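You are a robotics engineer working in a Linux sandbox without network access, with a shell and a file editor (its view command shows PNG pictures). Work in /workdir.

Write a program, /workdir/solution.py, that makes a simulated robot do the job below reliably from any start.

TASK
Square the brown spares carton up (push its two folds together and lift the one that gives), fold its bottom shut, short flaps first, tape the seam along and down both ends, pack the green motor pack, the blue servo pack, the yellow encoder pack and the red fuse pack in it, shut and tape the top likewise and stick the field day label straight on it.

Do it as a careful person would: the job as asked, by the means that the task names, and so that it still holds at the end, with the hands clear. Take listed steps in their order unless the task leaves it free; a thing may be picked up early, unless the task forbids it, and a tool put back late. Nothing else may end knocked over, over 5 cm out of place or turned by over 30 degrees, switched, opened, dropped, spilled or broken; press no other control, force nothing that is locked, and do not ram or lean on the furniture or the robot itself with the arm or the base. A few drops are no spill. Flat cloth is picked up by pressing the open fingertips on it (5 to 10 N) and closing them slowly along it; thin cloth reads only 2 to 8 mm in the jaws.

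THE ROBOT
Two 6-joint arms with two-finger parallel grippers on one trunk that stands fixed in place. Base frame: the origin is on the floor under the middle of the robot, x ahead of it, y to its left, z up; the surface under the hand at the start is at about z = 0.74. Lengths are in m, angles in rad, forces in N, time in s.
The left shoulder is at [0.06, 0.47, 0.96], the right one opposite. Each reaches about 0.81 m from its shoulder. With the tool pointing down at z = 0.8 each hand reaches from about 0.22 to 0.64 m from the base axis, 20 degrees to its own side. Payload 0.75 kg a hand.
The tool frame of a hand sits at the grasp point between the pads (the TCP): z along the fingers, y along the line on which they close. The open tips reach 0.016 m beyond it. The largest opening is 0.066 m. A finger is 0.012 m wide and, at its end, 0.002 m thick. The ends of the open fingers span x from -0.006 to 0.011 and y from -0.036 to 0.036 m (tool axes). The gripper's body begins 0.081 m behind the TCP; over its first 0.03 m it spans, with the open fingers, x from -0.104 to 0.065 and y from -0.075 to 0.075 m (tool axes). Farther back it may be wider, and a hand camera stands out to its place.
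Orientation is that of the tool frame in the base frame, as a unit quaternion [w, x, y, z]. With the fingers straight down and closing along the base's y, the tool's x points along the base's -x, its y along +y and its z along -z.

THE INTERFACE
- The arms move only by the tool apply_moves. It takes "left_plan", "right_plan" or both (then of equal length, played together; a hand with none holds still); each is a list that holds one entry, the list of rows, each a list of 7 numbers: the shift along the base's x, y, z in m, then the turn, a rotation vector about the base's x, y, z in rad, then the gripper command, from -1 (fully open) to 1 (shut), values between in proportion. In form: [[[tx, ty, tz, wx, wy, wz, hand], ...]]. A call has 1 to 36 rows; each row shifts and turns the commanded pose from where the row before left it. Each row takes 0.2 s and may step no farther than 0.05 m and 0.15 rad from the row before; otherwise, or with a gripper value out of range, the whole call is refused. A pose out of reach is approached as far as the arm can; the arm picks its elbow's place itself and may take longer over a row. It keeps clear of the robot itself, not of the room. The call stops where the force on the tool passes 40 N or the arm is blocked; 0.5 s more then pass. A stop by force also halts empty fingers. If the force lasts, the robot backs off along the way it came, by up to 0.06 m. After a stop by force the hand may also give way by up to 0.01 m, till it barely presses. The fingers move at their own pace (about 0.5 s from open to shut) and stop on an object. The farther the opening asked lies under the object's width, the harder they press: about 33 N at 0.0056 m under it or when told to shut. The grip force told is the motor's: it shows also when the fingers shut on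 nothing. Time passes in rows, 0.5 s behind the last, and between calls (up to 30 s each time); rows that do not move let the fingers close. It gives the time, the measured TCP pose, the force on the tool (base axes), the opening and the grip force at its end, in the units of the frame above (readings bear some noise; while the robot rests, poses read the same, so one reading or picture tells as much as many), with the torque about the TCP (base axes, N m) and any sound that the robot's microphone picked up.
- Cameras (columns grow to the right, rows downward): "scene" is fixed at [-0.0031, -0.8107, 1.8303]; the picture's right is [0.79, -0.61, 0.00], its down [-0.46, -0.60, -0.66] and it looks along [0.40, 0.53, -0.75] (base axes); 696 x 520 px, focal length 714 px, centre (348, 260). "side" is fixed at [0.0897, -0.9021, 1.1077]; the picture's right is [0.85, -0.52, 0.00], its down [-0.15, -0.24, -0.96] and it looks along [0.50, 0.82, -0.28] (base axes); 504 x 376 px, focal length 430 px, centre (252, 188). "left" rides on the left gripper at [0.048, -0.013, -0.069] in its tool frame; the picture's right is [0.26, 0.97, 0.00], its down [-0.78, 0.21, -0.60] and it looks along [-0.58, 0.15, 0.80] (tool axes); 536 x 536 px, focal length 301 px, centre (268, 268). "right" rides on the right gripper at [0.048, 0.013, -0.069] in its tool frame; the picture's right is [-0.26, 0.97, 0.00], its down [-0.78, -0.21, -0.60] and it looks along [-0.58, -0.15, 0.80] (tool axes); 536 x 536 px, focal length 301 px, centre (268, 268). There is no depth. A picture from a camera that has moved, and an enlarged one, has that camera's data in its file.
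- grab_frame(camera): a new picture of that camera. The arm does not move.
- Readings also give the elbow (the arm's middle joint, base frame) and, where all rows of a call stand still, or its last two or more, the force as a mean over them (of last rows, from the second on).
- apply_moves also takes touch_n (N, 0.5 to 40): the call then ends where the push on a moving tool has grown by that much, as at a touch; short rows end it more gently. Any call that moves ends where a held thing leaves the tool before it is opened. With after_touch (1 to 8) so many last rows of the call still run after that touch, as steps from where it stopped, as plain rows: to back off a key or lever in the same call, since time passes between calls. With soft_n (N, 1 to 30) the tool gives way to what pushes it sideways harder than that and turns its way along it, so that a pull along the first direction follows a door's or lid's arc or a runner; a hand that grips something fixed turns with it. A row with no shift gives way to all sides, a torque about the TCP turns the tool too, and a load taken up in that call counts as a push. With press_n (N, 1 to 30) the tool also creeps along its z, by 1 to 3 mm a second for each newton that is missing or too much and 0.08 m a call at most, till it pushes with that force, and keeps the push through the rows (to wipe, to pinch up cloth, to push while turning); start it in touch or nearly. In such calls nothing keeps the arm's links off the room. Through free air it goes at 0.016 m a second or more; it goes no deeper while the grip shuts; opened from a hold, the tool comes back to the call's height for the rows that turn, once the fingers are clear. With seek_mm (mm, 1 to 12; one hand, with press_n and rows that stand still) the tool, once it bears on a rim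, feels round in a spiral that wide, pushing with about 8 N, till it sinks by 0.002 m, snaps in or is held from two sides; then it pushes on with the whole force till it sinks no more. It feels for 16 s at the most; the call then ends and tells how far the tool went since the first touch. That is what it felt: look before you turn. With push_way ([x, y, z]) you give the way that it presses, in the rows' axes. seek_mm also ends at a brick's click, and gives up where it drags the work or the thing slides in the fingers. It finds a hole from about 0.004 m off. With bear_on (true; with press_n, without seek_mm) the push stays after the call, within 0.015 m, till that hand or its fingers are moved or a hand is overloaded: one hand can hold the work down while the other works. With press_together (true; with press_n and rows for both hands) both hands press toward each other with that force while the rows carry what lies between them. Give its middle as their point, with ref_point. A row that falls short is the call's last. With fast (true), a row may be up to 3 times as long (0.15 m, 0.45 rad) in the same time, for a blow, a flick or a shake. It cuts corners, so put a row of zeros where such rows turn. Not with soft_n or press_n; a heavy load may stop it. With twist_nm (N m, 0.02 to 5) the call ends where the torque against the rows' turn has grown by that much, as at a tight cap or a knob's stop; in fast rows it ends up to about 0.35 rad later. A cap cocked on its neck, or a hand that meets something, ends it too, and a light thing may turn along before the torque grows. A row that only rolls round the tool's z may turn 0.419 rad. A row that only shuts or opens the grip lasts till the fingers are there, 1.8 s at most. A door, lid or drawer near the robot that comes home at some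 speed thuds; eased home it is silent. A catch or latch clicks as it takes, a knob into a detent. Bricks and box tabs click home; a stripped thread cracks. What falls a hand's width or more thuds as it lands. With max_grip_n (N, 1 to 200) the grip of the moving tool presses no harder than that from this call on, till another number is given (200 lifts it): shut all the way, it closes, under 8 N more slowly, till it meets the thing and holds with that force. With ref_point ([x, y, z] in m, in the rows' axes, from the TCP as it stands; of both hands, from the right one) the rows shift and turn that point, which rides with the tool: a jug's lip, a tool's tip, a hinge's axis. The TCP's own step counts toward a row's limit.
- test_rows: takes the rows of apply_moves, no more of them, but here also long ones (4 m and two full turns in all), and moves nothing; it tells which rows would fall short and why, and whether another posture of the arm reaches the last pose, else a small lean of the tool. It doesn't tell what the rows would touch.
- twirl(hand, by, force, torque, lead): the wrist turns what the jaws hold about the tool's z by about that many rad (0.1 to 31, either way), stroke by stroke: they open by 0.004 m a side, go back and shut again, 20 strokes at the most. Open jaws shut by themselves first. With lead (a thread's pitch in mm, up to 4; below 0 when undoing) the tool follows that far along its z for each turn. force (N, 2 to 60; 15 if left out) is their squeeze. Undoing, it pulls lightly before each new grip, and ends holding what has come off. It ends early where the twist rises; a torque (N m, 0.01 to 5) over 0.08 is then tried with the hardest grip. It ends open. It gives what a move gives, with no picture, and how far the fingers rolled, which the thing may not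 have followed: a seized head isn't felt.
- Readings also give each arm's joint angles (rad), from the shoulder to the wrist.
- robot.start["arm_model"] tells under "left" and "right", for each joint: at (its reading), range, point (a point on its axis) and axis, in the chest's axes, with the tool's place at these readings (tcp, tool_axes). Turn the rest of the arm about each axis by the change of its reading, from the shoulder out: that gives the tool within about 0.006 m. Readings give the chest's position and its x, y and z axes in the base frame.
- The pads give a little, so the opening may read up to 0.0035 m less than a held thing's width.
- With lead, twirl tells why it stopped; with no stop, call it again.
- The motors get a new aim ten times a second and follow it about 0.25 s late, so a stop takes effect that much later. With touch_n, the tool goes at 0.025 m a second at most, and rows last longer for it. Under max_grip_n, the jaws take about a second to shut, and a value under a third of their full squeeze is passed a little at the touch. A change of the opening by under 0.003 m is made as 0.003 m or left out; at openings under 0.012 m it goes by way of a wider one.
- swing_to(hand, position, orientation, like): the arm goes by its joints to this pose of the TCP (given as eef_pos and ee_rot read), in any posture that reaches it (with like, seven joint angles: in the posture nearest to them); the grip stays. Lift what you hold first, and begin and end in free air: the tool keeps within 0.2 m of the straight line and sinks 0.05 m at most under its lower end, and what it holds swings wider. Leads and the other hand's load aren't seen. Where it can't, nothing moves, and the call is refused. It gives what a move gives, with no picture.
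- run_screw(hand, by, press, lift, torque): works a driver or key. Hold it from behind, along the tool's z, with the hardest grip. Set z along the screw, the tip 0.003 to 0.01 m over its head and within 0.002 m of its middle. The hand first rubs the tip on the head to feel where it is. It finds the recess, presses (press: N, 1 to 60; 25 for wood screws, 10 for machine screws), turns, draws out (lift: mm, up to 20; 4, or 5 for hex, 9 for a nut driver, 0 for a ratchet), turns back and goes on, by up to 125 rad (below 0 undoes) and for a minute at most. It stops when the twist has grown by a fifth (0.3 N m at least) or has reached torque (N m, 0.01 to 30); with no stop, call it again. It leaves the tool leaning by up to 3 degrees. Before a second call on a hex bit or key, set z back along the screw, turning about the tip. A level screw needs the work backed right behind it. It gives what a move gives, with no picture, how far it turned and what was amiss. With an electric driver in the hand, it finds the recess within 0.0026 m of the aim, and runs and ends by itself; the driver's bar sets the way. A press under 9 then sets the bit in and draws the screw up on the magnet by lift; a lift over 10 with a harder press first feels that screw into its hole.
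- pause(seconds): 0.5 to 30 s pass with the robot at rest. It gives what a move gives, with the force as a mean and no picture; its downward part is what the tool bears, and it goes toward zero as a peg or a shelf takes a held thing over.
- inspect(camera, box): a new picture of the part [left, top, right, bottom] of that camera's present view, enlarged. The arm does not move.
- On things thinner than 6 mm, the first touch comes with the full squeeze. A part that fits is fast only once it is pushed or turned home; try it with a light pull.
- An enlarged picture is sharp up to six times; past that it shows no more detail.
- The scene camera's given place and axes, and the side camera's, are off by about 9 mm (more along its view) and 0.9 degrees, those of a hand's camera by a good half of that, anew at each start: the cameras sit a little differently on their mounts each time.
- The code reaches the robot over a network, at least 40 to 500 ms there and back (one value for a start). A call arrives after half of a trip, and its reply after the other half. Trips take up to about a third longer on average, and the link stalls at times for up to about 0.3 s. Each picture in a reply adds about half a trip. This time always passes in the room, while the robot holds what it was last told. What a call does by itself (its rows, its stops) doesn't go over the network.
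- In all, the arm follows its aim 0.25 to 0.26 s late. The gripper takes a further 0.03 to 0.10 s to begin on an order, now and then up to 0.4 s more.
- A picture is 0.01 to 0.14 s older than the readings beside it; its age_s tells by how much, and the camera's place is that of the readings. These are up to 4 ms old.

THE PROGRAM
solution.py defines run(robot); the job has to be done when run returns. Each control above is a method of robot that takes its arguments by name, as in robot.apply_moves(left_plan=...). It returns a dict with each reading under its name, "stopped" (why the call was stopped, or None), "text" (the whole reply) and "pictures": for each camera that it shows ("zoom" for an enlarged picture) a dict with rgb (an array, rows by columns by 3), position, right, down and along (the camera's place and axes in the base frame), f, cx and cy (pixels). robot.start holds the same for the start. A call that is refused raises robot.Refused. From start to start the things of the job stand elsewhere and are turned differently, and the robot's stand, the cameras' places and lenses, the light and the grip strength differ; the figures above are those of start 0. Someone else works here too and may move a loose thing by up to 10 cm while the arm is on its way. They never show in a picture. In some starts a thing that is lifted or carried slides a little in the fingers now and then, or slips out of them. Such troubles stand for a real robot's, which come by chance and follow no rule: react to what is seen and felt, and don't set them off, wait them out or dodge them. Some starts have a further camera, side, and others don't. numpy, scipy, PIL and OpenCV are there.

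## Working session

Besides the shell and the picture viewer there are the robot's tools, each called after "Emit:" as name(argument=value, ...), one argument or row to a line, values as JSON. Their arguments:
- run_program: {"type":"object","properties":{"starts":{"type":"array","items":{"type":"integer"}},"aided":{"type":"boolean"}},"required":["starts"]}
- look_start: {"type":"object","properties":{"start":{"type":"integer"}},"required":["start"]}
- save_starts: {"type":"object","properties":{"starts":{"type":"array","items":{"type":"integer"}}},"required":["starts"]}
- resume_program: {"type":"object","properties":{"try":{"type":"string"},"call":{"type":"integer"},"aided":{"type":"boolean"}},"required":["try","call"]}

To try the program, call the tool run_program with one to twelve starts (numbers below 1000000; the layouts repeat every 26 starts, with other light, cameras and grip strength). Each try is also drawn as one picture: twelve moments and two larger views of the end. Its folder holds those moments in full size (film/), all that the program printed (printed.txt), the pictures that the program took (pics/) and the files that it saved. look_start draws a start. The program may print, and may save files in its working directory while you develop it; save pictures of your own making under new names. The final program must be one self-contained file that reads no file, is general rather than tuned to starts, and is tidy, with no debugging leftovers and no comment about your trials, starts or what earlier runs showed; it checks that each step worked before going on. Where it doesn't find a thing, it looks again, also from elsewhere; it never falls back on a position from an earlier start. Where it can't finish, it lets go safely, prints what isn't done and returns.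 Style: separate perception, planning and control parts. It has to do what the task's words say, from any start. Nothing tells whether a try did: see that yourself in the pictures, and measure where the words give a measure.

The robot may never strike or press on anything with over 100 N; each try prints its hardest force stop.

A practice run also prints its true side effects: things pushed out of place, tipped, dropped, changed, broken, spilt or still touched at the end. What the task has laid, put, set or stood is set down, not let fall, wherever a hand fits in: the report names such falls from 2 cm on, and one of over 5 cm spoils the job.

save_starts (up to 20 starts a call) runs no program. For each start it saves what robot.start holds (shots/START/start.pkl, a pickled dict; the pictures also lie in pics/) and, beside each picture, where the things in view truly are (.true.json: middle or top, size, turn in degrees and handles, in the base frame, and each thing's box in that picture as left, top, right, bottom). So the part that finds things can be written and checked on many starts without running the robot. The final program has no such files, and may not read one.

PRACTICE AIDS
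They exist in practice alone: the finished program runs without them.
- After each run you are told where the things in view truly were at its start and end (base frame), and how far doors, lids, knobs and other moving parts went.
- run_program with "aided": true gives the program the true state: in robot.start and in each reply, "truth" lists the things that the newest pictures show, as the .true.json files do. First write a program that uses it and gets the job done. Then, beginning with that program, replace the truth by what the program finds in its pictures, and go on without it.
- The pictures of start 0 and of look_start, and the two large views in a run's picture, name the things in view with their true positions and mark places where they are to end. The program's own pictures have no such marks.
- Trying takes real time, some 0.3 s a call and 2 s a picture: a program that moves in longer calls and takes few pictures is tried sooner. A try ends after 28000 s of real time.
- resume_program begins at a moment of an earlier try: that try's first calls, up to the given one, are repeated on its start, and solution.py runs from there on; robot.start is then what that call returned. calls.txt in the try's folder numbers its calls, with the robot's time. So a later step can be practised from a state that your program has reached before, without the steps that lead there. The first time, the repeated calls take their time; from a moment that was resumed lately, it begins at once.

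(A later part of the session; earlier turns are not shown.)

```bash
cd /workdir && cat src/g_rig.py src/h_hands.py
```

```text
# ======================================================================
# Control: moving the arms
# ======================================================================

ROW_TIME = 0.2


class Arm:
    """One arm: turns true tool poses into commands that make up for its offsets, sag and friction."""

    def __init__(self, side, start):
        self.side = side
        self.model = ArmModel(start["arm_model"][side], np.array(start["chest position"], float))
        self.offsets = np.zeros(6)  # true joint angles less the readings
        self.jaws = -1.0
        self.weight, self.balance = 0.0, np.zeros(3)  # of what it holds, in the tool frame
        self.update(start)
        self.hold()

    def update(self, reply):
        w, x, y, z = reply[self.side + "_ee_rot"]
        self.reported = Pose(reply[self.side + "_eef_pos"], Rotation.from_quat([x, y, z, w]).as_matrix())
        self.read = np.array(reply[self.side + "_joint angles"], float)[self.model.used]
        self.force = np.array(reply[self.side + "_ft_force"], float)
        self.gap = float(reply[self.side + "_finger_gap"])

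    def correct(self, offsets):
        self.offsets = offsets
        self.model.limits = self.model.ranges + np.column_stack([np.maximum(offsets, 0), np.minimum(offsets, 0)])

    @property
    def q(self):
        return self.read + self.offsets

    @property
    def pose(self):
        return self.model.chain(self.q)[0]

    def hold(self):
        """Take over the robot's own state after a stop: it aims at where it stands."""
        self.aim, self.sent, self.wanted = self.pose, self.reported, self.read
        self.lead, self.trim = np.zeros(6), np.zeros(6)

    def track(self, poses):
        track = self.model.follow(poses, self.q)
        if track is None or self.model.room(track) < 0:
            raise Trouble("a move of the %s arm is out of reach" % self.side)
        return track

    def bearing_load(self, pose, q):
        """The joint angles to aim at for the hand to be at a pose, whose true joint angles are q."""
        return q - self.offsets + self.model.give(q, pose.pushing(Z * self.weight, pose(self.balance)).load)

    def row(self, pose, q):
        wanted = self.bearing_load(pose, q) + self.trim
        self.lead = np.clip(self.lead + 10 * (wanted - self.wanted), -JOINT_FRICTION, JOINT_FRICTION)
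        command = self.model.chain(wanted + self.lead)[0]
        step = np.r_[command.p - self.sent.p, to_rotvec(command.R @ self.sent.R.T)]
        step[:3] *= min(1.0, 0.0495 / max(norm(step[:3]), 1e-9))
        step[3:] *= min(1.0, 0.149 / max(norm(step[3:]), 1e-9))
        self.sent = Pose(self.sent.p + step[:3], from_rotvec(step[3:]) @ self.sent.R)
        self.aim, self.wanted = pose, wanted
        return [float(v) for v in step] + [self.jaws]

    @property
    def aimed(self):
        return self.track([self.aim])[0]


class Rig:
    """Both arms. Goals are true tool poses, given as {side: pose or list of poses}."""

    def __init__(self, robot):
        self.robot = robot
        self.arms = {s: Arm(s, robot.start) for s in SIDES}

    def __getitem__(self, side):
        return self.arms[side]

    def note(self, reply, sides):
        """Take in the reply to a call in which these hands took part."""
        for arm in self.arms.values():
            arm.update(reply)
        if reply["stopped"]:
            for side in sides:
                self[side].hold()
            raise Trouble(reply["stopped"])
        return reply

    def jump(self, side, q):
        """Let the robot go to these near joint angles by its own way; its aim is known from then on."""
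        arm = self[side]
        aim = arm.model.chain(q)[0]
        wanted, like = arm.bearing_load(aim, q), np.zeros(7)
        like[arm.model.used] = wanted
        command = arm.model.chain(wanted)[0]
        x, y, z, w = Rotation.from_matrix(command.R).as_quat()
        self.note(self.robot.swing_to(hand=side, position=command.p.tolist(), orientation=[w, x, y, z], like=like.tolist()),
                  [side])
        arm.hold()
        arm.aim, arm.sent, arm.wanted = aim, command, wanted

    def take_over(self, side):
        self.jump(side, self[side].q)

    def play(self, paths):
        """Send each hand's poses, one a row."""
        tracks = {s: list(zip(poses, self[s].track(poses))) for s, poses in paths.items()}
        for first in range(0, max(len(t) for t in tracks.values()), 36):
            plans = {s + "_plan": [[self[s].row(*step) for step in t[first:first + 36]]] for s, t in tracks.items()}
            if "out of reach" in self.note(self.robot.apply_moves(**plans), tracks)["text"]:
                for side in tracks:
                    self.take_over(side)
                raise Trouble("a move fell short")

    def go(self, paths, speed=0.15, spin=0.6):
        """Move through waypoints along straight lines; the hands reach their n-th waypoints together."""
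        paths = {s: [self[s].aim] + (p if isinstance(p, list) else [p]) for s, p in paths.items()}
        legs = max(len(p) for p in paths.values()) - 1
        paths = {s: p + [p[-1]] * (legs + 1 - len(p)) for s, p in paths.items()}
        steps = {s: [] for s in paths}
        for i in range(legs):
            seconds = 0.0
            for s, p in paths.items():
                distance, angle = p[i].gap(p[i + 1])
                seconds = max(seconds, distance / speed, angle / spin, norm(p[i + 1].load - p[i].load) / 12)
                if distance > 0.05:
                    self[s].trim = np.zeros(6)
            rows = max(1, math.ceil(seconds / ROW_TIME - 1e-6))
            for s, p in paths.items():
                steps[s] += [p[i].toward(p[i + 1], k / rows) for k in range(1, rows + 1)]
        self.play(steps)

    def set_jaws(self, side, gap):
        jaws = float(np.clip(1 - 2 * gap / MAX_GAP, -1, 1))
        if jaws != self[side].jaws:
            self[side].jaws = jaws
            self.play({side: [self[side].aim]})

    def settle(self, sides, tolerance=0.0015, tries=2):
        """In free air, bring the hands onto their aims by making up for what the joints still miss."""
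        for _ in range(tries):
            late = [self[s] for s in sides if self[s].pose.gap(self[s].aim)[0] > tolerance]
            for arm in late:
                arm.trim = arm.trim + np.clip(arm.aimed - arm.q, -0.03, 0.03)
            if late:
                self.play({arm.side: [arm.aim] for arm in late})

    def swing(self, goals, speed=0.22, spin=0.7):
        """Go to joint angles. The robot's own planner takes a wrist through its straight posture."""
        starts, rows = {}, 0
        for side, goal in goals.items():
            arm = self[side]
            arm.trim = np.zeros(6)
            stops = arm.model.stops(arm.aimed, goal)
            if len(stops) > 2:
                self.swing({side: stops[1]}, speed, spin)
                self.jump(side, stops[2])
            starts[side] = arm.aimed
            probe = [arm.model.chain(q)[0] for q in np.linspace(starts[side], goal, 13)]
            seconds = 12 * max(max(np.divide(a.gap(b), (speed, spin))) for a, b in zip(probe, probe[1:]))
            rows = max(rows, math.ceil(seconds / ROW_TIME - 0.01))
        if rows:
            self.play({s: [self[s].model.chain(q)[0] for q in np.linspace(starts[s], goals[s], rows + 1)[1:]] for s in goals})

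    def pause(self, seconds):
        self.note(self.robot.pause(seconds=seconds), SIDES)


class Eyes:
    """Takes pictures and places them with the calibration."""

    def __init__(self, robot, rig):
        self.robot, self.rig = robot, rig
        self.calibration = Calibration({side: rig[side].model for side in SIDES})
        self.gains = {}

    def view(self, camera):
        return View(self.robot.grab_frame(camera=camera)["pictures"][camera], camera, self.rig.arms.get(camera))

    def read(self, view, hiding=None):
        """The view as a sight, without what lies behind the hiding balls."""
        self.calibration.place(view)
        if hiding is not None:
            view.cover(hiding)
        return Sight(view, self.gains[view.camera])

    def calibrate(self, views):
        if self.calibration.fit(views) > 0.003:
            raise Trouble("the pictures don't agree well enough to calibrate the arms")
        for camera in Calibration.CAMERAS:
            self.gains[camera] = white_balance([view for view in views if view.camera == camera])
        for side in SIDES:
            self.rig[side].correct(self.calibration.offsets(side))
            self.rig.take_over(side)
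        return [self.read(view) for view in views]


def part(move, first, last=None):
    """Some of a move's waypoints."""
    return {side: path[first:last] for side, path in move.paths.items()}


class Hands:
    """Takes the hands about the room on clear ways."""

    def __init__(self, rig, planner):
        self.rig, self.planner = rig, planner
        self.held = dict.fromkeys(SIDES)  # balls that cover what each hand holds, in its tool frame

    def balls(self, side):
        return self.planner.balls(side, [self.rig[side].aim], self.rig[side].gap, self.held[side])

    def travel(self, side, path, gap=None, other_stays=False):
        """Bring a hand to the start of a path, in the posture that suits all of it. The other hand makes way."""
        arm, held = self.rig[side], self.held[side]
        margin, goal = arm.model.rate(path, arm.aimed)
        if margin < -0.2:
            raise Trouble("a move of the %s arm is out of reach" % side)
        widest = arm.gap if gap is None or held is not None else max(arm.gap, gap)

        def route():
            return self.planner.route(side, arm.aimed, goal, widest, held, self.balls(OTHER[side]))

        if np.abs(goal - arm.aimed).max() > 0.002:
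            if not other_stays and (apart(self.planner.balls(side, along(path), widest, held), self.balls(OTHER[side])) < 0.05
                                    or not self.planner.can(route)):
                self.rest(OTHER[side])
            for q in route():
                self.rig.swing({side: q}, spin=0.7 if held is None else 0.4)
        if gap is not None and held is None:
            self.rig.set_jaws(side, gap)

    def begin(self, move):
        for k, (side, path) in enumerate(move.paths.items()):
            there = self.rig[side].aim.gap(path[0])[0] < 0.02
            self.travel(side, path, move.gap, k > 0 or there and len(move.paths) > 1)

    def rest(self, side):
        self.travel(side, [self.planner.home(side)], other_stays=True)

    def hold(self, side, thing=None, grip=None, weight=0.0, balance=(0, 0, 0)):
        """Note what a hand holds from now on: a thing in its own frame, and the hand's pose in that frame."""
        arm = self.rig[side]
        self.held[side] = None if thing is None else swept(outline(thing), [grip.inv()])
        arm.weight, arm.balance = weight, np.zeros(3) if thing is None else grip.inv()(balance)

    def withdraw(self, side):
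        """Draw a hand out of whatever it is doing: a little back, and up."""
        arm = self.rig[side]
        here = arm.pose
        inward = unit((arm.model.shoulder - here.p) * (1, 1, 0))
        rise = max(SAFE_LEVEL - 0.05 - here.p[2], 0)
        for height, back in ((rise, 0), (rise, 0.04), (rise / 2, 0.04), (0, 0)) if rise else ():
            drawn = here.shifted(-here.R[:, 2] * 0.025)
            path = [here, drawn, drawn.shifted(Z * height + inward * back)]
            if self.planner.can(arm.track, along(path)):
                self.rig.go({side: path}, speed=0.08)
                break
        self.rig.take_over(side)


class Scout:
    """Keeps the planner's world up to date by looking at it."""

    def __init__(self, eyes, hands):
        self.eyes, self.hands, self.rig, self.planner = eyes, hands, hands.rig, hands.planner

    def sights(self, cameras):
        """Pictures from where the cameras are now."""
        return [self.eyes.read(self.eyes.view(camera), np.concatenate(
            [self.hands.balls(side) for side in SIDES if side != camera])) for camera in cameras]

    def look(self, target, sides, distance, around=0):
        """Pictures of a target by those of these hands that get to see it, from their shoulders' side or so far round."""
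        sights = []
        for side in sides:
            view = side, target, distance, bearing(self.rig[side].model.shoulder - target) + rad(around), 35
            if self.hands.held[side] is None and self.planner.can(self.planner.watch, *view):
                self.hands.begin(self.planner.watch(*view))
                sights += self.sights([side])
        return sights

    def look_at_end(self, side):
        """A picture of the end of the carton that is toward a hand, and of its top."""
        carton = self.planner.world.things["carton"]
        target = carton.frame((0, SIGN[side] * END, carton.top - 0.01))
        self.hands.begin(self.planner.watch(side, target, 0.24, bearing(target - carton.frame.p), 45))
        return self.sights([side])[0]

    def sweep(self):
        """Pictures of the whole table."""
        sights = []
        for side, y in (("left", 0.4), ("left", 0.2), ("left", 0), ("right", -0.1), ("right", -0.35), ("right", -0.6)):
            for x, around in ((0.36, 25), (0.54, -25)):
                sights += self.look(vec(x, y, TABLE), [side], 0.36, around)
        return sights + self.sights(["scene"])

    def survey(self):
        """Calibrate the arms and the cameras, and find everything."""
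        rig, views = self.rig, []
        for side in SIDES:
            rig.take_over(side)
            rig.set_jaws(side, MAX_GAP)
        for k, poses in enumerate(zip(*(surveying(side, rig[side].model.shoulder) for side in SIDES))):
            rig.swing({side: rig[side].model.rate([pose], rig[side].aimed)[1] for side, pose in zip(SIDES, poses)})
            views += [self.eyes.view(camera) for camera in SIDES + ("scene",) * (k in (0, len(SURVEY) - 1))]
        sights = self.eyes.calibrate(views)
        if self.chart(sights):
            missing = self.chart(sights + self.sweep())
            if missing:
                raise Trouble("not to be seen: " + ", ".join(TITLES[name] for name in missing))

    def chart(self, sights):
        """Make the world from these pictures; returns the names of the things that they don't show."""
        things = {name: thing for name in COLOURS if (thing := self.find(sights, name))}
        edge = table_edge(sights)
        known = [block for thing in things.values() for block in thing.blocks()]
        self.planner.world = World(edge, things, clutter(sights, edge, known))
        return [name for name in COLOURS if name not in things]

    @staticmethod
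    def find(sights, name, guess=None):
        if name in PACKS:
            return find_pack(sights, name)
        if name != "carton":
            return find_gun(sights) if name == "gun" else find_feeder(sights)
        if guess is None:
            return find_flat_carton(sights)
        return find_sleeve(sights, guess) if isinstance(guess, Sleeve) else find_carton(sights, guess)

    def locate(self, name, sides=None, sights=()):
        """Find a thing anew: in the pictures given, then from near where it was, then all over the table."""
        things, sights = self.planner.world.things, list(sights)
        target = middle(things[name])
        sides = sides or (SIDES if name == "carton" else ["left" if target[1] > -0.03 else "right"])
        distance = 0.4 if name == "carton" else 0.3
        looks = [functools.partial(self.look, target, sides, distance + more, around)
                 for more, around in ((0, 0), (0.06, 50), (0.06, -50))]
        for look in [list] * bool(sights) + looks + [self.sweep]:
            sights += look()
            if sights and (thing := self.find(sights, name, things[name])):
                things[name] = thing
                return thing
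        raise Trouble("the %s is not to be seen" % TITLES[name])

    def stays(self, name, sides):
        """Whether a thing that these hands have come to is where it was taken to be. If not, it is found anew."""
        before = self.planner.world.things[name]
        sights = self.sights([side for side in sides if self.hands.held[side] is None])
        if name not in PACKS and shown_in_place(sights + self.sights(["scene"]), COLOURS[name], before):
            return True
        now = self.locate(name, sights=sights if name in PACKS else ())
        return norm(middle(now) - middle(before)) < 0.015
```

```bash
cd /workdir && cat src/b_things.py src/y_dev.py
```

```text
# ======================================================================
# The things of the job
# ======================================================================

TABLE = 0.74


class Block:
    """A box with its middle at a pose."""

    SIGNS = np.array(list(itertools.product((-0.5, 0.5), repeat=3)))

    def __init__(self, pose, size):
        self.pose, self.size = pose, np.array(size, float)

    @classmethod
    def spanning(cls, frame, *ranges):
        return cls(frame * Pose(np.mean(ranges, 1)), np.ptp(ranges, 1))

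    def corners(self):
        return self.pose(self.SIGNS * self.size)

    def blocks(self):
        return [self]

    def pieces(self):
        return [self.corners()]

    def surface(self):
        """Points all over its faces."""
        steps = np.stack(np.meshgrid(*(np.linspace(-0.5, 0.5, 2 + int(s / 0.035)) for s in self.size)), -1)
        return self.pose(steps[np.abs(steps).max(-1) == 0.5] * self.size)

    def spun(self, quarters):
        """The same box, with its frame turned about z."""
        return Block(self.pose * flat_pose(0, 0, 0, quarters * math.pi / 2), self.size[[quarters % 2, 1 - quarters % 2, 2]])

    def distance(self, points):
        """How far points are outside the box; negative inside."""
        beyond = np.abs(self.pose.inv()(points)) - self.size / 2
        return np.linalg.norm(np.maximum(beyond, 0), axis=-1) + np.minimum(beyond.max(-1), 0)


def standing_on(level, size, x, y, yaw):
    return Block(flat_pose(x, y, level + size[2] / 2, yaw), size)


def drum(frame, x, y, radius, low, high):
    """Points round an upright cylinder."""
    return frame([vec(x, y, z) + radius * heading(k * math.pi / 12) for k in range(24) for z in (low, high)])


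PACKS = {"green": (0.096, 0.042, 0.040), "blue": (0.062, 0.046, 0.034),
         "yellow": (0.054, 0.048, 0.038), "red": (0.066, 0.038, 0.024)}

# The carton: its walls between the creases, and its flaps. The short flaps hinge a little nearer the middle.
LONG, SHORT, TALL, FLAP, BOARD = 0.22, 0.15, 0.102, 0.075, 0.0035
INSET = 0.004
FLAT = 0.03  # the angle of the short walls as it comes
END, SIDE = LONG / 2 + BOARD, SHORT / 2 + BOARD  # from the standing carton's middle to its outer faces


class Sleeve:
    """The lying carton, with its short walls raised by an angle.

    Its frame is on the table under the long wall that lies on it: x runs to the fold that lifts, y to the top end.
    """

    def __init__(self, frame, angle=FLAT):
        self.frame, self.angle = frame, angle
        self.rise = SHORT * vec(math.cos(angle), 0, math.sin(angle))
        self.middle = frame * Pose(X * self.rise[0] / 2)

    @classmethod
    def flat(cls, x, y, yaw):
        return cls(flat_pose(x, y, TABLE, yaw) * Pose(-X * SHORT / 2))

    def pieces(self):
        """The corners of its walls and of its flaps."""
        half = LONG / 2 + BOARD * math.sin(self.angle)
        return [self.frame([vec(x, y, z) + k * self.rise for x in (-length, length) for y in (-width, width)
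                            for z in (0, 2 * BOARD + 0.001) for k in (0, 1)])
                for length, width in ((half, TALL / 2), (half - 0.003, TALL / 2 + FLAP - 0.001))]

    def blocks(self):
        across = (-TALL / 2 - FLAP, TALL / 2 + FLAP)
        return ([Block.spanning(self.frame * Pose(k * self.rise), (-END, END), across, (0, 2 * BOARD)) for k in (0, 1)]
                + [Block.spanning(self.frame * Pose((x, 0, BOARD), turn(Y, -self.angle)), (0, SHORT), across, (-BOARD, BOARD))
                   for x in (-LONG / 2, LONG / 2)])


class Carton:
    """The standing carton. Its frame is on the table under its middle: x across the seam, y along it.

    The upper flaps' angles (0 upright, a quarter turn shut) are those at +y, -y, +x and -x.
    """

    def __init__(self, frame, inverted, flaps):
        self.frame, self.inverted, self.flaps = frame, inverted, np.array(flaps, float)
        self.hinge = TALL + (FLAP if inverted else BOARD / 2)
        self.top = self.hinge + BOARD / 2

    def moved(self, frame):
        return Carton(frame, self.inverted, self.flaps)

    def folded(self, *degrees):
        return Carton(self.frame, self.inverted, np.radians(degrees))

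    def blocks(self):
        parts = [Block.spanning(self.frame, (-SIDE, SIDE), (-END, END), (0, self.hinge))]
        for k, angle in enumerate(self.flaps):
            reach, width, height = (END, SHORT, self.hinge - INSET) if k < 2 else (SIDE, LONG, self.hinge)
            hinge = (self.frame * flat_pose(0, 0, height, rad((90, -90, 0, 180)[k]))
                     * Pose((reach - BOARD / 2, 0, 0), turn(Y, -angle)))
            parts.append(Block.spanning(hinge, (-BOARD / 2, BOARD / 2), (-width / 2, width / 2), (0, FLAP)))
        return parts

    def pieces(self):
        return [block.corners() for block in self.blocks()]


# The tape gun in its own frame, as it lies: x from the handle to the roller, z up along the roll's axis.
GUN_LEVEL = 0.029
GUN_WEIGHT, GUN_BALANCE = 4.5, vec(0.025, 0.005, 0)
GUN_HUB = vec(0.0345, 0.008, 0)
GUN_ROLLER, ROLLER_RADIUS = vec(0.1415, -0.0505, 0), 0.012


class Gun:
    def __init__(self, frame):
        self.frame = frame
        self.handle = Block.spanning(frame, (-0.153, -0.027), (-0.0265, -0.008), (-0.017, 0.017))

    def roll(self):
        return drum(self.frame, *GUN_HUB[:2], 0.054, -0.024, 0.024)

    def blocks(self):
        return [self.handle, Block.spanning(self.frame, (-0.03, 0.088), (-0.046, 0.062), (-0.029, 0.029)),
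                Block.spanning(self.frame, (0.08, 0.154), (-0.063, -0.02), (-0.029, 0.029))]

    def pieces(self):
        """Its red parts."""
        return [drum(self.frame, *GUN_HUB[:2], 0.0365, 0.026, 0.027), self.handle.corners()]


# The label in its own frame: x runs from its free end to the end that sticks on the feeder.
LABEL = (0.093, 0.062, 0.0)
FEEDER_HEIGHT = 0.075


class Feeder:
    def __init__(self, frame):
        self.frame = frame  # that of the label which it offers

    def blocks(self):
        return [Block.spanning(self.frame, (-0.022, 0.096), (-0.045, 0.045), (-FEEDER_HEIGHT, 0)),
                Block.spanning(self.frame, (-LABEL[0] / 2, 0), (-LABEL[1] / 2, LABEL[1] / 2), (-0.035, 0))]

    def pieces(self):
        return [Block(self.frame, LABEL).corners()]


# Each thing has blocks, which cover it, and convex pieces, which show in its colour.
COLOURS = {**{name: name for name in PACKS}, "carton": "brown", "gun": "red", "feeder": "white"}
TITLES = {**{name: name + " pack" for name in PACKS}, "carton": "carton", "gun": "tape gun", "feeder": "label"}


def middle(thing):
    return np.concatenate(thing.pieces()).mean(0)


# ---------------------------------------------------------------- development helpers
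import pickle, json, os, glob, io, time, traceback
np.set_printoptions(precision=3, suppress=True, linewidth=170)
_G = globals()


class _P(pickle.Pickler):
    def persistent_id(self, o):
        if isinstance(o, type) and _G.get(o.__name__) is o and o.__module__ == Pose.__module__: return o.__name__
        if isinstance(o, Tap): return '@robot'


def dumps(o):
    b = io.BytesIO(); _P(b).dump(o); return b.getvalue()


def loads(b, robot=None):
    class U(pickle.Unpickler):
        def persistent_load(self, k): return robot if k == '@robot' else _G[k]
    return U(io.BytesIO(b)).load()


class Tap:
    """Wraps the robot; logs every call and keeps the newest truth."""
    def __init__(self, robot):
        self._r = robot; self.start = robot.start; self.Refused = robot.Refused
        self.truth = {}; self.n = 0; self.k = 0; self.job = None; self.last = robot.start; self.log = open('log.txt', 'w')
        self._take(robot.start)
    def _take(self, r):
        self.fresh = set()
        for t in r.get('truth') or []:
            k = t['name'].replace('brown spares ', ''); self.truth[k] = t; self.fresh.add(k)
        if 'left_eef_pos' in r: self.last = r
    def say(self, *a):
        self.log.write('# ' + ' '.join(str(x) for x in a) + '\n'); self.log.flush()
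    def __getattr__(self, name):
        f = getattr(self._r, name)
        def call(**k):
            try: r = f(**k)
            except self.Refused as e:
                self.say('REFUSED', name, e); raise
            self.n += 1; self._take(r)
            o = {a: b for a, b in k.items() if not a.endswith('_plan') and a not in ('position', 'orientation', 'like')}
            n = [(a[0], len(b[0])) for a, b in k.items() if a.endswith('_plan')]
            who = [f.name for f in traceback.extract_stack()[:-1] if f.name not in ('play', 'go', 'run', '<module>', 'call', 'wrapped')][-3:]
            s = '%d %s %s%s t=%s %s' % (self.n, name[:5], n or '', o or '', self.last.get('time_s'), '/'.join(who))
            if r.get('stopped'): s += ' STOP=' + str(r['stopped'])
            if 'left_eef_pos' in r and name != 'grab_frame':
                for h in SIDES:
                    if self.job and (h + '_plan' in k or k.get('hand') == h or name == 'pause'):
                        a = self.job.rig[h]; q = np.array(r[h + '_joint angles'])[a.model.used] + a.offsets; m = a.model.chain(q)[0]
                        s += ' |%s p%s e%s f%s g%.0f' % (h[0], m.p, ((m.p - a.aim.p) * 1000).round().astype(int), np.round(r[h + '_ft_force']).astype(int), 1000 * r[h + '_finger_gap'])
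                extra = [l for l in r['text'].split('\n') if not l.startswith(('time_s', 'left_', 'right_', 'chest', 'truth', 'left joints', 'right joints', 'stops so far')) and l.strip()]
                if extra: s += ' || ' + '; '.join(extra)[:400]
            self.log.write(s + '\n'); self.log.flush()
            return r
        return call


def snap(tap, name, cam='scene', centre=None, size=0.5):
    """Saves a picture, enlarged about a point if one is given."""
    if centre is None:
        p = tap.grab_frame(camera=cam)['pictures'][cam]
    else:
        c = tap.cams[cam]; d = np.array(centre) - c['position']; z = d @ c['along']
        u, v = c['cx'] + c['f'] * (d @ c['right']) / z, c['cy'] + c['f'] * (d @ c['down']) / z
        W, H = 2 * c['cx'], 2 * c['cy']; w = min(W, c['f'] * size / z) / 2; h = w * H / W
        u = min(max(u, w), W - w); v = min(max(v, h), H - h)
        p = tap.inspect(camera=cam, box=[int(u - w), int(v - h), int(u + w), int(v + h)])['pictures']['zoom']
    im = np.ascontiguousarray(p['rgb'][..., ::-1]); im = (255 * (im / 255.) ** 0.75).astype(np.uint8)
    cv2.putText(im, name, (5, 20), 0, 0.7, (0, 255, 255), 2)
    cv2.imwrite('s_%03d_%s.png' % (tap.n, name), im)
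    return p


fp = lambda F: '(%.3f %.3f %.1f)' % (*F.p[:2], math.degrees(F.yaw))


def describe(t):
    if isinstance(t, Sleeve): return 'sleeve%s %.0f' % (fp(t.frame), math.degrees(t.angle))
    if isinstance(t, Carton): return 'carton%s %s %s' % (fp(t.frame), 'inv' if t.inverted else 'up', np.degrees(t.flaps).round())
    if isinstance(t, Block): return 'block%s h%.3f' % (fp(t.pose), t.size[2])
    return 'None' if t is None else fp(t.frame)


def true_carton(tap):
    T = tap.truth; s = ''
    if 'carton inside' in tap.fresh: s += ' in %s y%s t%s' % (T['carton inside']['top'], T['carton inside']['yaw'], T['carton inside'].get('tilt'))
    for k in sorted(T):
        if 'now' in T[k] and k in tap.fresh: s += ' %s=%d' % (''.join(w[0] for w in k.split()[1:3]), T[k]['now'])
    return s


def gunstate(job, tap, tag=''):
    """In-hand error of the gun from truth."""
    a = job.rig['right']; tap.grab_frame(camera='right'); t = tap.truth['red tape gun']; G = a.pose * job.in_hand[1].grip.inv()
    c, h = G.inv()(np.array(t['centre'])), G.inv()(np.array(t['handles'][0])); d = c - h
    tap.say(tag, 'gun c', (c * 1000).round(), 'pitch %.1f pry %.1f' % (math.degrees(math.atan2(d[2], d[0])), math.degrees(math.atan2(d[1], d[0]) - math.atan2(0.0173, 0.0937))), '' if 'red tape gun' in tap.fresh else 'stale')


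def ends(job, tap):
    """Close pictures of both ends of the carton."""
    c = job.carton
    for side in SIDES:
        way = SIGN[side] * c.frame.R[:, 1]; target = c.frame((0, SIGN[side] * END, c.top - 0.02))
        opts = [(0.01 * abs(sl - 55) + 0.005 * abs(a), Move({side: [watching(target, turn(Z, rad(a)) @ way, 0.24, sl)]}, MAX_GAP)) for sl in (35, 45, 55, 65) for a in (0, 20, -20, 40, -40)]
        job.hands.begin(choose(opts, job.planner.margins, 'look')); snap(tap, 'end', side)


def after(job, name, extra):
    """Runs extra() after each call of a Job method."""
    f = getattr(Job, name)
    def g(self, *a):
        r = f(self, *a); extra(); return r
    setattr(Job, name, g)


def dev_run(robot, until=None, hook=None, state=None):
    tap = Tap(robot); first = 0
    if state:
        fn, = glob.glob('/workdir/runs/%s_start*/state_*_%s.pkl' % tuple(state.split(':'))) if '_' not in state else glob.glob('/workdir/runs/%s/state_*_%s.pkl' % tuple(state.split(':')))
        first, job, tap.cams, tap.n, truth, last = loads(open(fn, 'rb').read(), tap); tap.truth = {**truth, **tap.truth}; tap.last = last
    else:
        tap.cams = {c: {k: v for k, v in p.items() if k != 'rgb'} for c, p in robot.start['pictures'].items()}; job = Job(tap)
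    tap.job = job; _G['TAP'] = tap

    def logged(name):
        f = _G[name]
        def wrapped(sights, *a):
            t0 = time.process_time(); r = f(sights, *a)
            tap.say(name, a[0] if a and isinstance(a[0], str) else '', describe(r) if not isinstance(r, Pose) else (r.p, np.degrees(to_rotvec(r.R))), '%.1fs' % (time.process_time() - t0),
                    ('TRUE' + true_carton(tap)) if 'carton' in name or 'sleeve' in name else '')
            if len(sights) < 8: open('f_%03d_%s.pkl' % (tap.n, name), 'wb').write(dumps(([(s.view, job.eyes.gains[s.view.camera]) for s in sights], a, r)))
            return r
        _G[name] = wrapped
    for name in [n for n in _G if n.startswith('find_')]: logged(name)
    init = Trouble.__init__
    def trouble(self, *a):
        Exception.__init__(self, *a)
        if 'choose' not in [f.name for f in traceback.extract_stack()[-2:]]: tap.say('TROUBLE', *a)
    Trouble.__init__ = trouble
    now = [first]
    def dump():
        last = {k: v for k, v in tap.last.items() if k in ('time_s',)}
        open('state_%02d_%d.pkl' % (now[0], tap.n), 'wb').write(dumps((now[0], job, tap.cams, tap.n, tap.truth, last)))
    approach = Job.approach
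    def dumping(self, *a):
        if not glob.glob('state_*_%d.pkl' % tap.n): dump()
        return approach(self, *a)
    Job.approach = dumping
    if hook and hook(job, tap): return job
    for i, (words, step) in enumerate(job.steps()):
        if i < first: continue
        now[0] = i
        for f in glob.glob('state_*_%d.pkl' % tap.n): os.remove(f)
        dump()
        if i == until: print('until', tap.n, tap.last['time_s']); return job
        tap.say('STEP', i, words, tap.n)
        if not job.attempt(words, step): print('FAILED at', i, tap.n); return job
    print('done', tap.n, tap.last['time_s'])
    return job
```

```bash
cd /workdir && W=300 ./lg.sh 083_start15 187 230 "travel/swing\|travel/set_jaws\|inspe\|grab_\|settle"; cat lg.sh; ls runs/083_start15; cat runs/083_start15/printed.txt | head
```

```text
195 359s dev_run/hook/reach |l p[.314 -.057 .981] e[-2 1 2] f[1 -2 2] g20 |r p[.464 -.303 .981] e[0 -2 3] f[0 0 1] g20
198 362s _run_code/dev_run/hook |l p[.325 -.074 .981] e[-1 1 -2] f[-3 7 -1] g20 |r p[.453 -.284 .98] e[-2 1 -4] f[6 0 0] g20
# 2 in [.386, -.177, .911] y-58.0 tNone bb=0 bw=91 fb=0 lb=0 lt=0 lw=88 rb=0 rt=0 rw=88
200 363s _run_code/dev_run/hook |l p[.331 -.086 .974] e[-1 0 -2] f[-5 9 1] g20 |r p[.448 -.28 .972] e[0 -6 -4] f[8 -2 1] g20
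# 3 in [.385, -.179, .911] y-57.0 tNone bb=0 bw=91 fb=0 lb=13 lt=0 lw=88 rb=10 rt=0 rw=88
202 365s _run_code/dev_run/hook |l p[.336 -.095 .965] e[-1 -2 0] f[-5 9 3] g20 |r p[.446 -.277 .962] e[3 -11 -3] f[5 -6 4] g20
# 4 in [.385, -.179, .911] y-57.0 tNone bb=0 bw=91 fb=0 lb=30 lt=0 lw=88 rb=18 rt=0 rw=88
204 366s _run_code/dev_run/hook |l p[.339 -.099 .953] e[-2 -1 -3] f[-6 9 6] g20 |r p[.442 -.272 .951] e[2 -11 -5] f[5 -7 4] g20
# 5 in [.383, -.164, .911] y-53.0 tNone bb=0 bw=95 fb=-3 lb=53 lt=0 lw=84 rb=18 rt=0 rw=84
206 367s _run_code/dev_run/hook |l p[.34 -.103 .948] e[-4 1 -1] f[-11 19 15] g20 |r p[.442 -.275 .941] e[6 -19 -8] f[6 -10 6] g20
# 6 in [.383, -.163, .911] y-53.0 tNone bb=0 bw=96 fb=-8 lb=64 lt=0 lw=83 rb=19 rt=0 rw=83
208 368s _run_code/dev_run/hook |l p[.341 -.106 .946] e[-5 2 7] f[-11 19 19] g20 |r p[.445 -.282 .928] e[11 -31 -12] f[8 -9 0] g20
# 7 in [.382, -.17, .911] y-55.0 tNone bb=0 bw=94 fb=-6 lb=73 lt=0 lw=85 rb=7 rt=0 rw=85
#!/bin/bash
# lg.sh run_start first last : compact log between call numbers
awk -v a=${2:-0} -v b=${3:-99999} '/^[0-9]/{n=$1} n>=a && n<=b' /workdir/runs/$1/log.txt | grep -v "grab_" | grep -v "${4:-travel/swing}" | sed -E "s/ apply \[[^]]*\]//; s/ +/ /g; s/\[ /[/g; s/ \]/]/g; s/([^0-9])0\.([0-9])/\1.\2/g; s/ t=([0-9]+)\.[0-9]/ \1s/; s/the commanded pose is now the measured one//; s/\(the readings are from after the stop\)//" | cut -c1-${W:-200}
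calls.txt
film
film.png
log.txt
pics
printed.txt
s_199_k2.png
s_201_k3.png
s_203_k4.png
s_205_k5.png
s_207_k6.png
s_209_k7.png
solution.py
state_04_187.pkl
```

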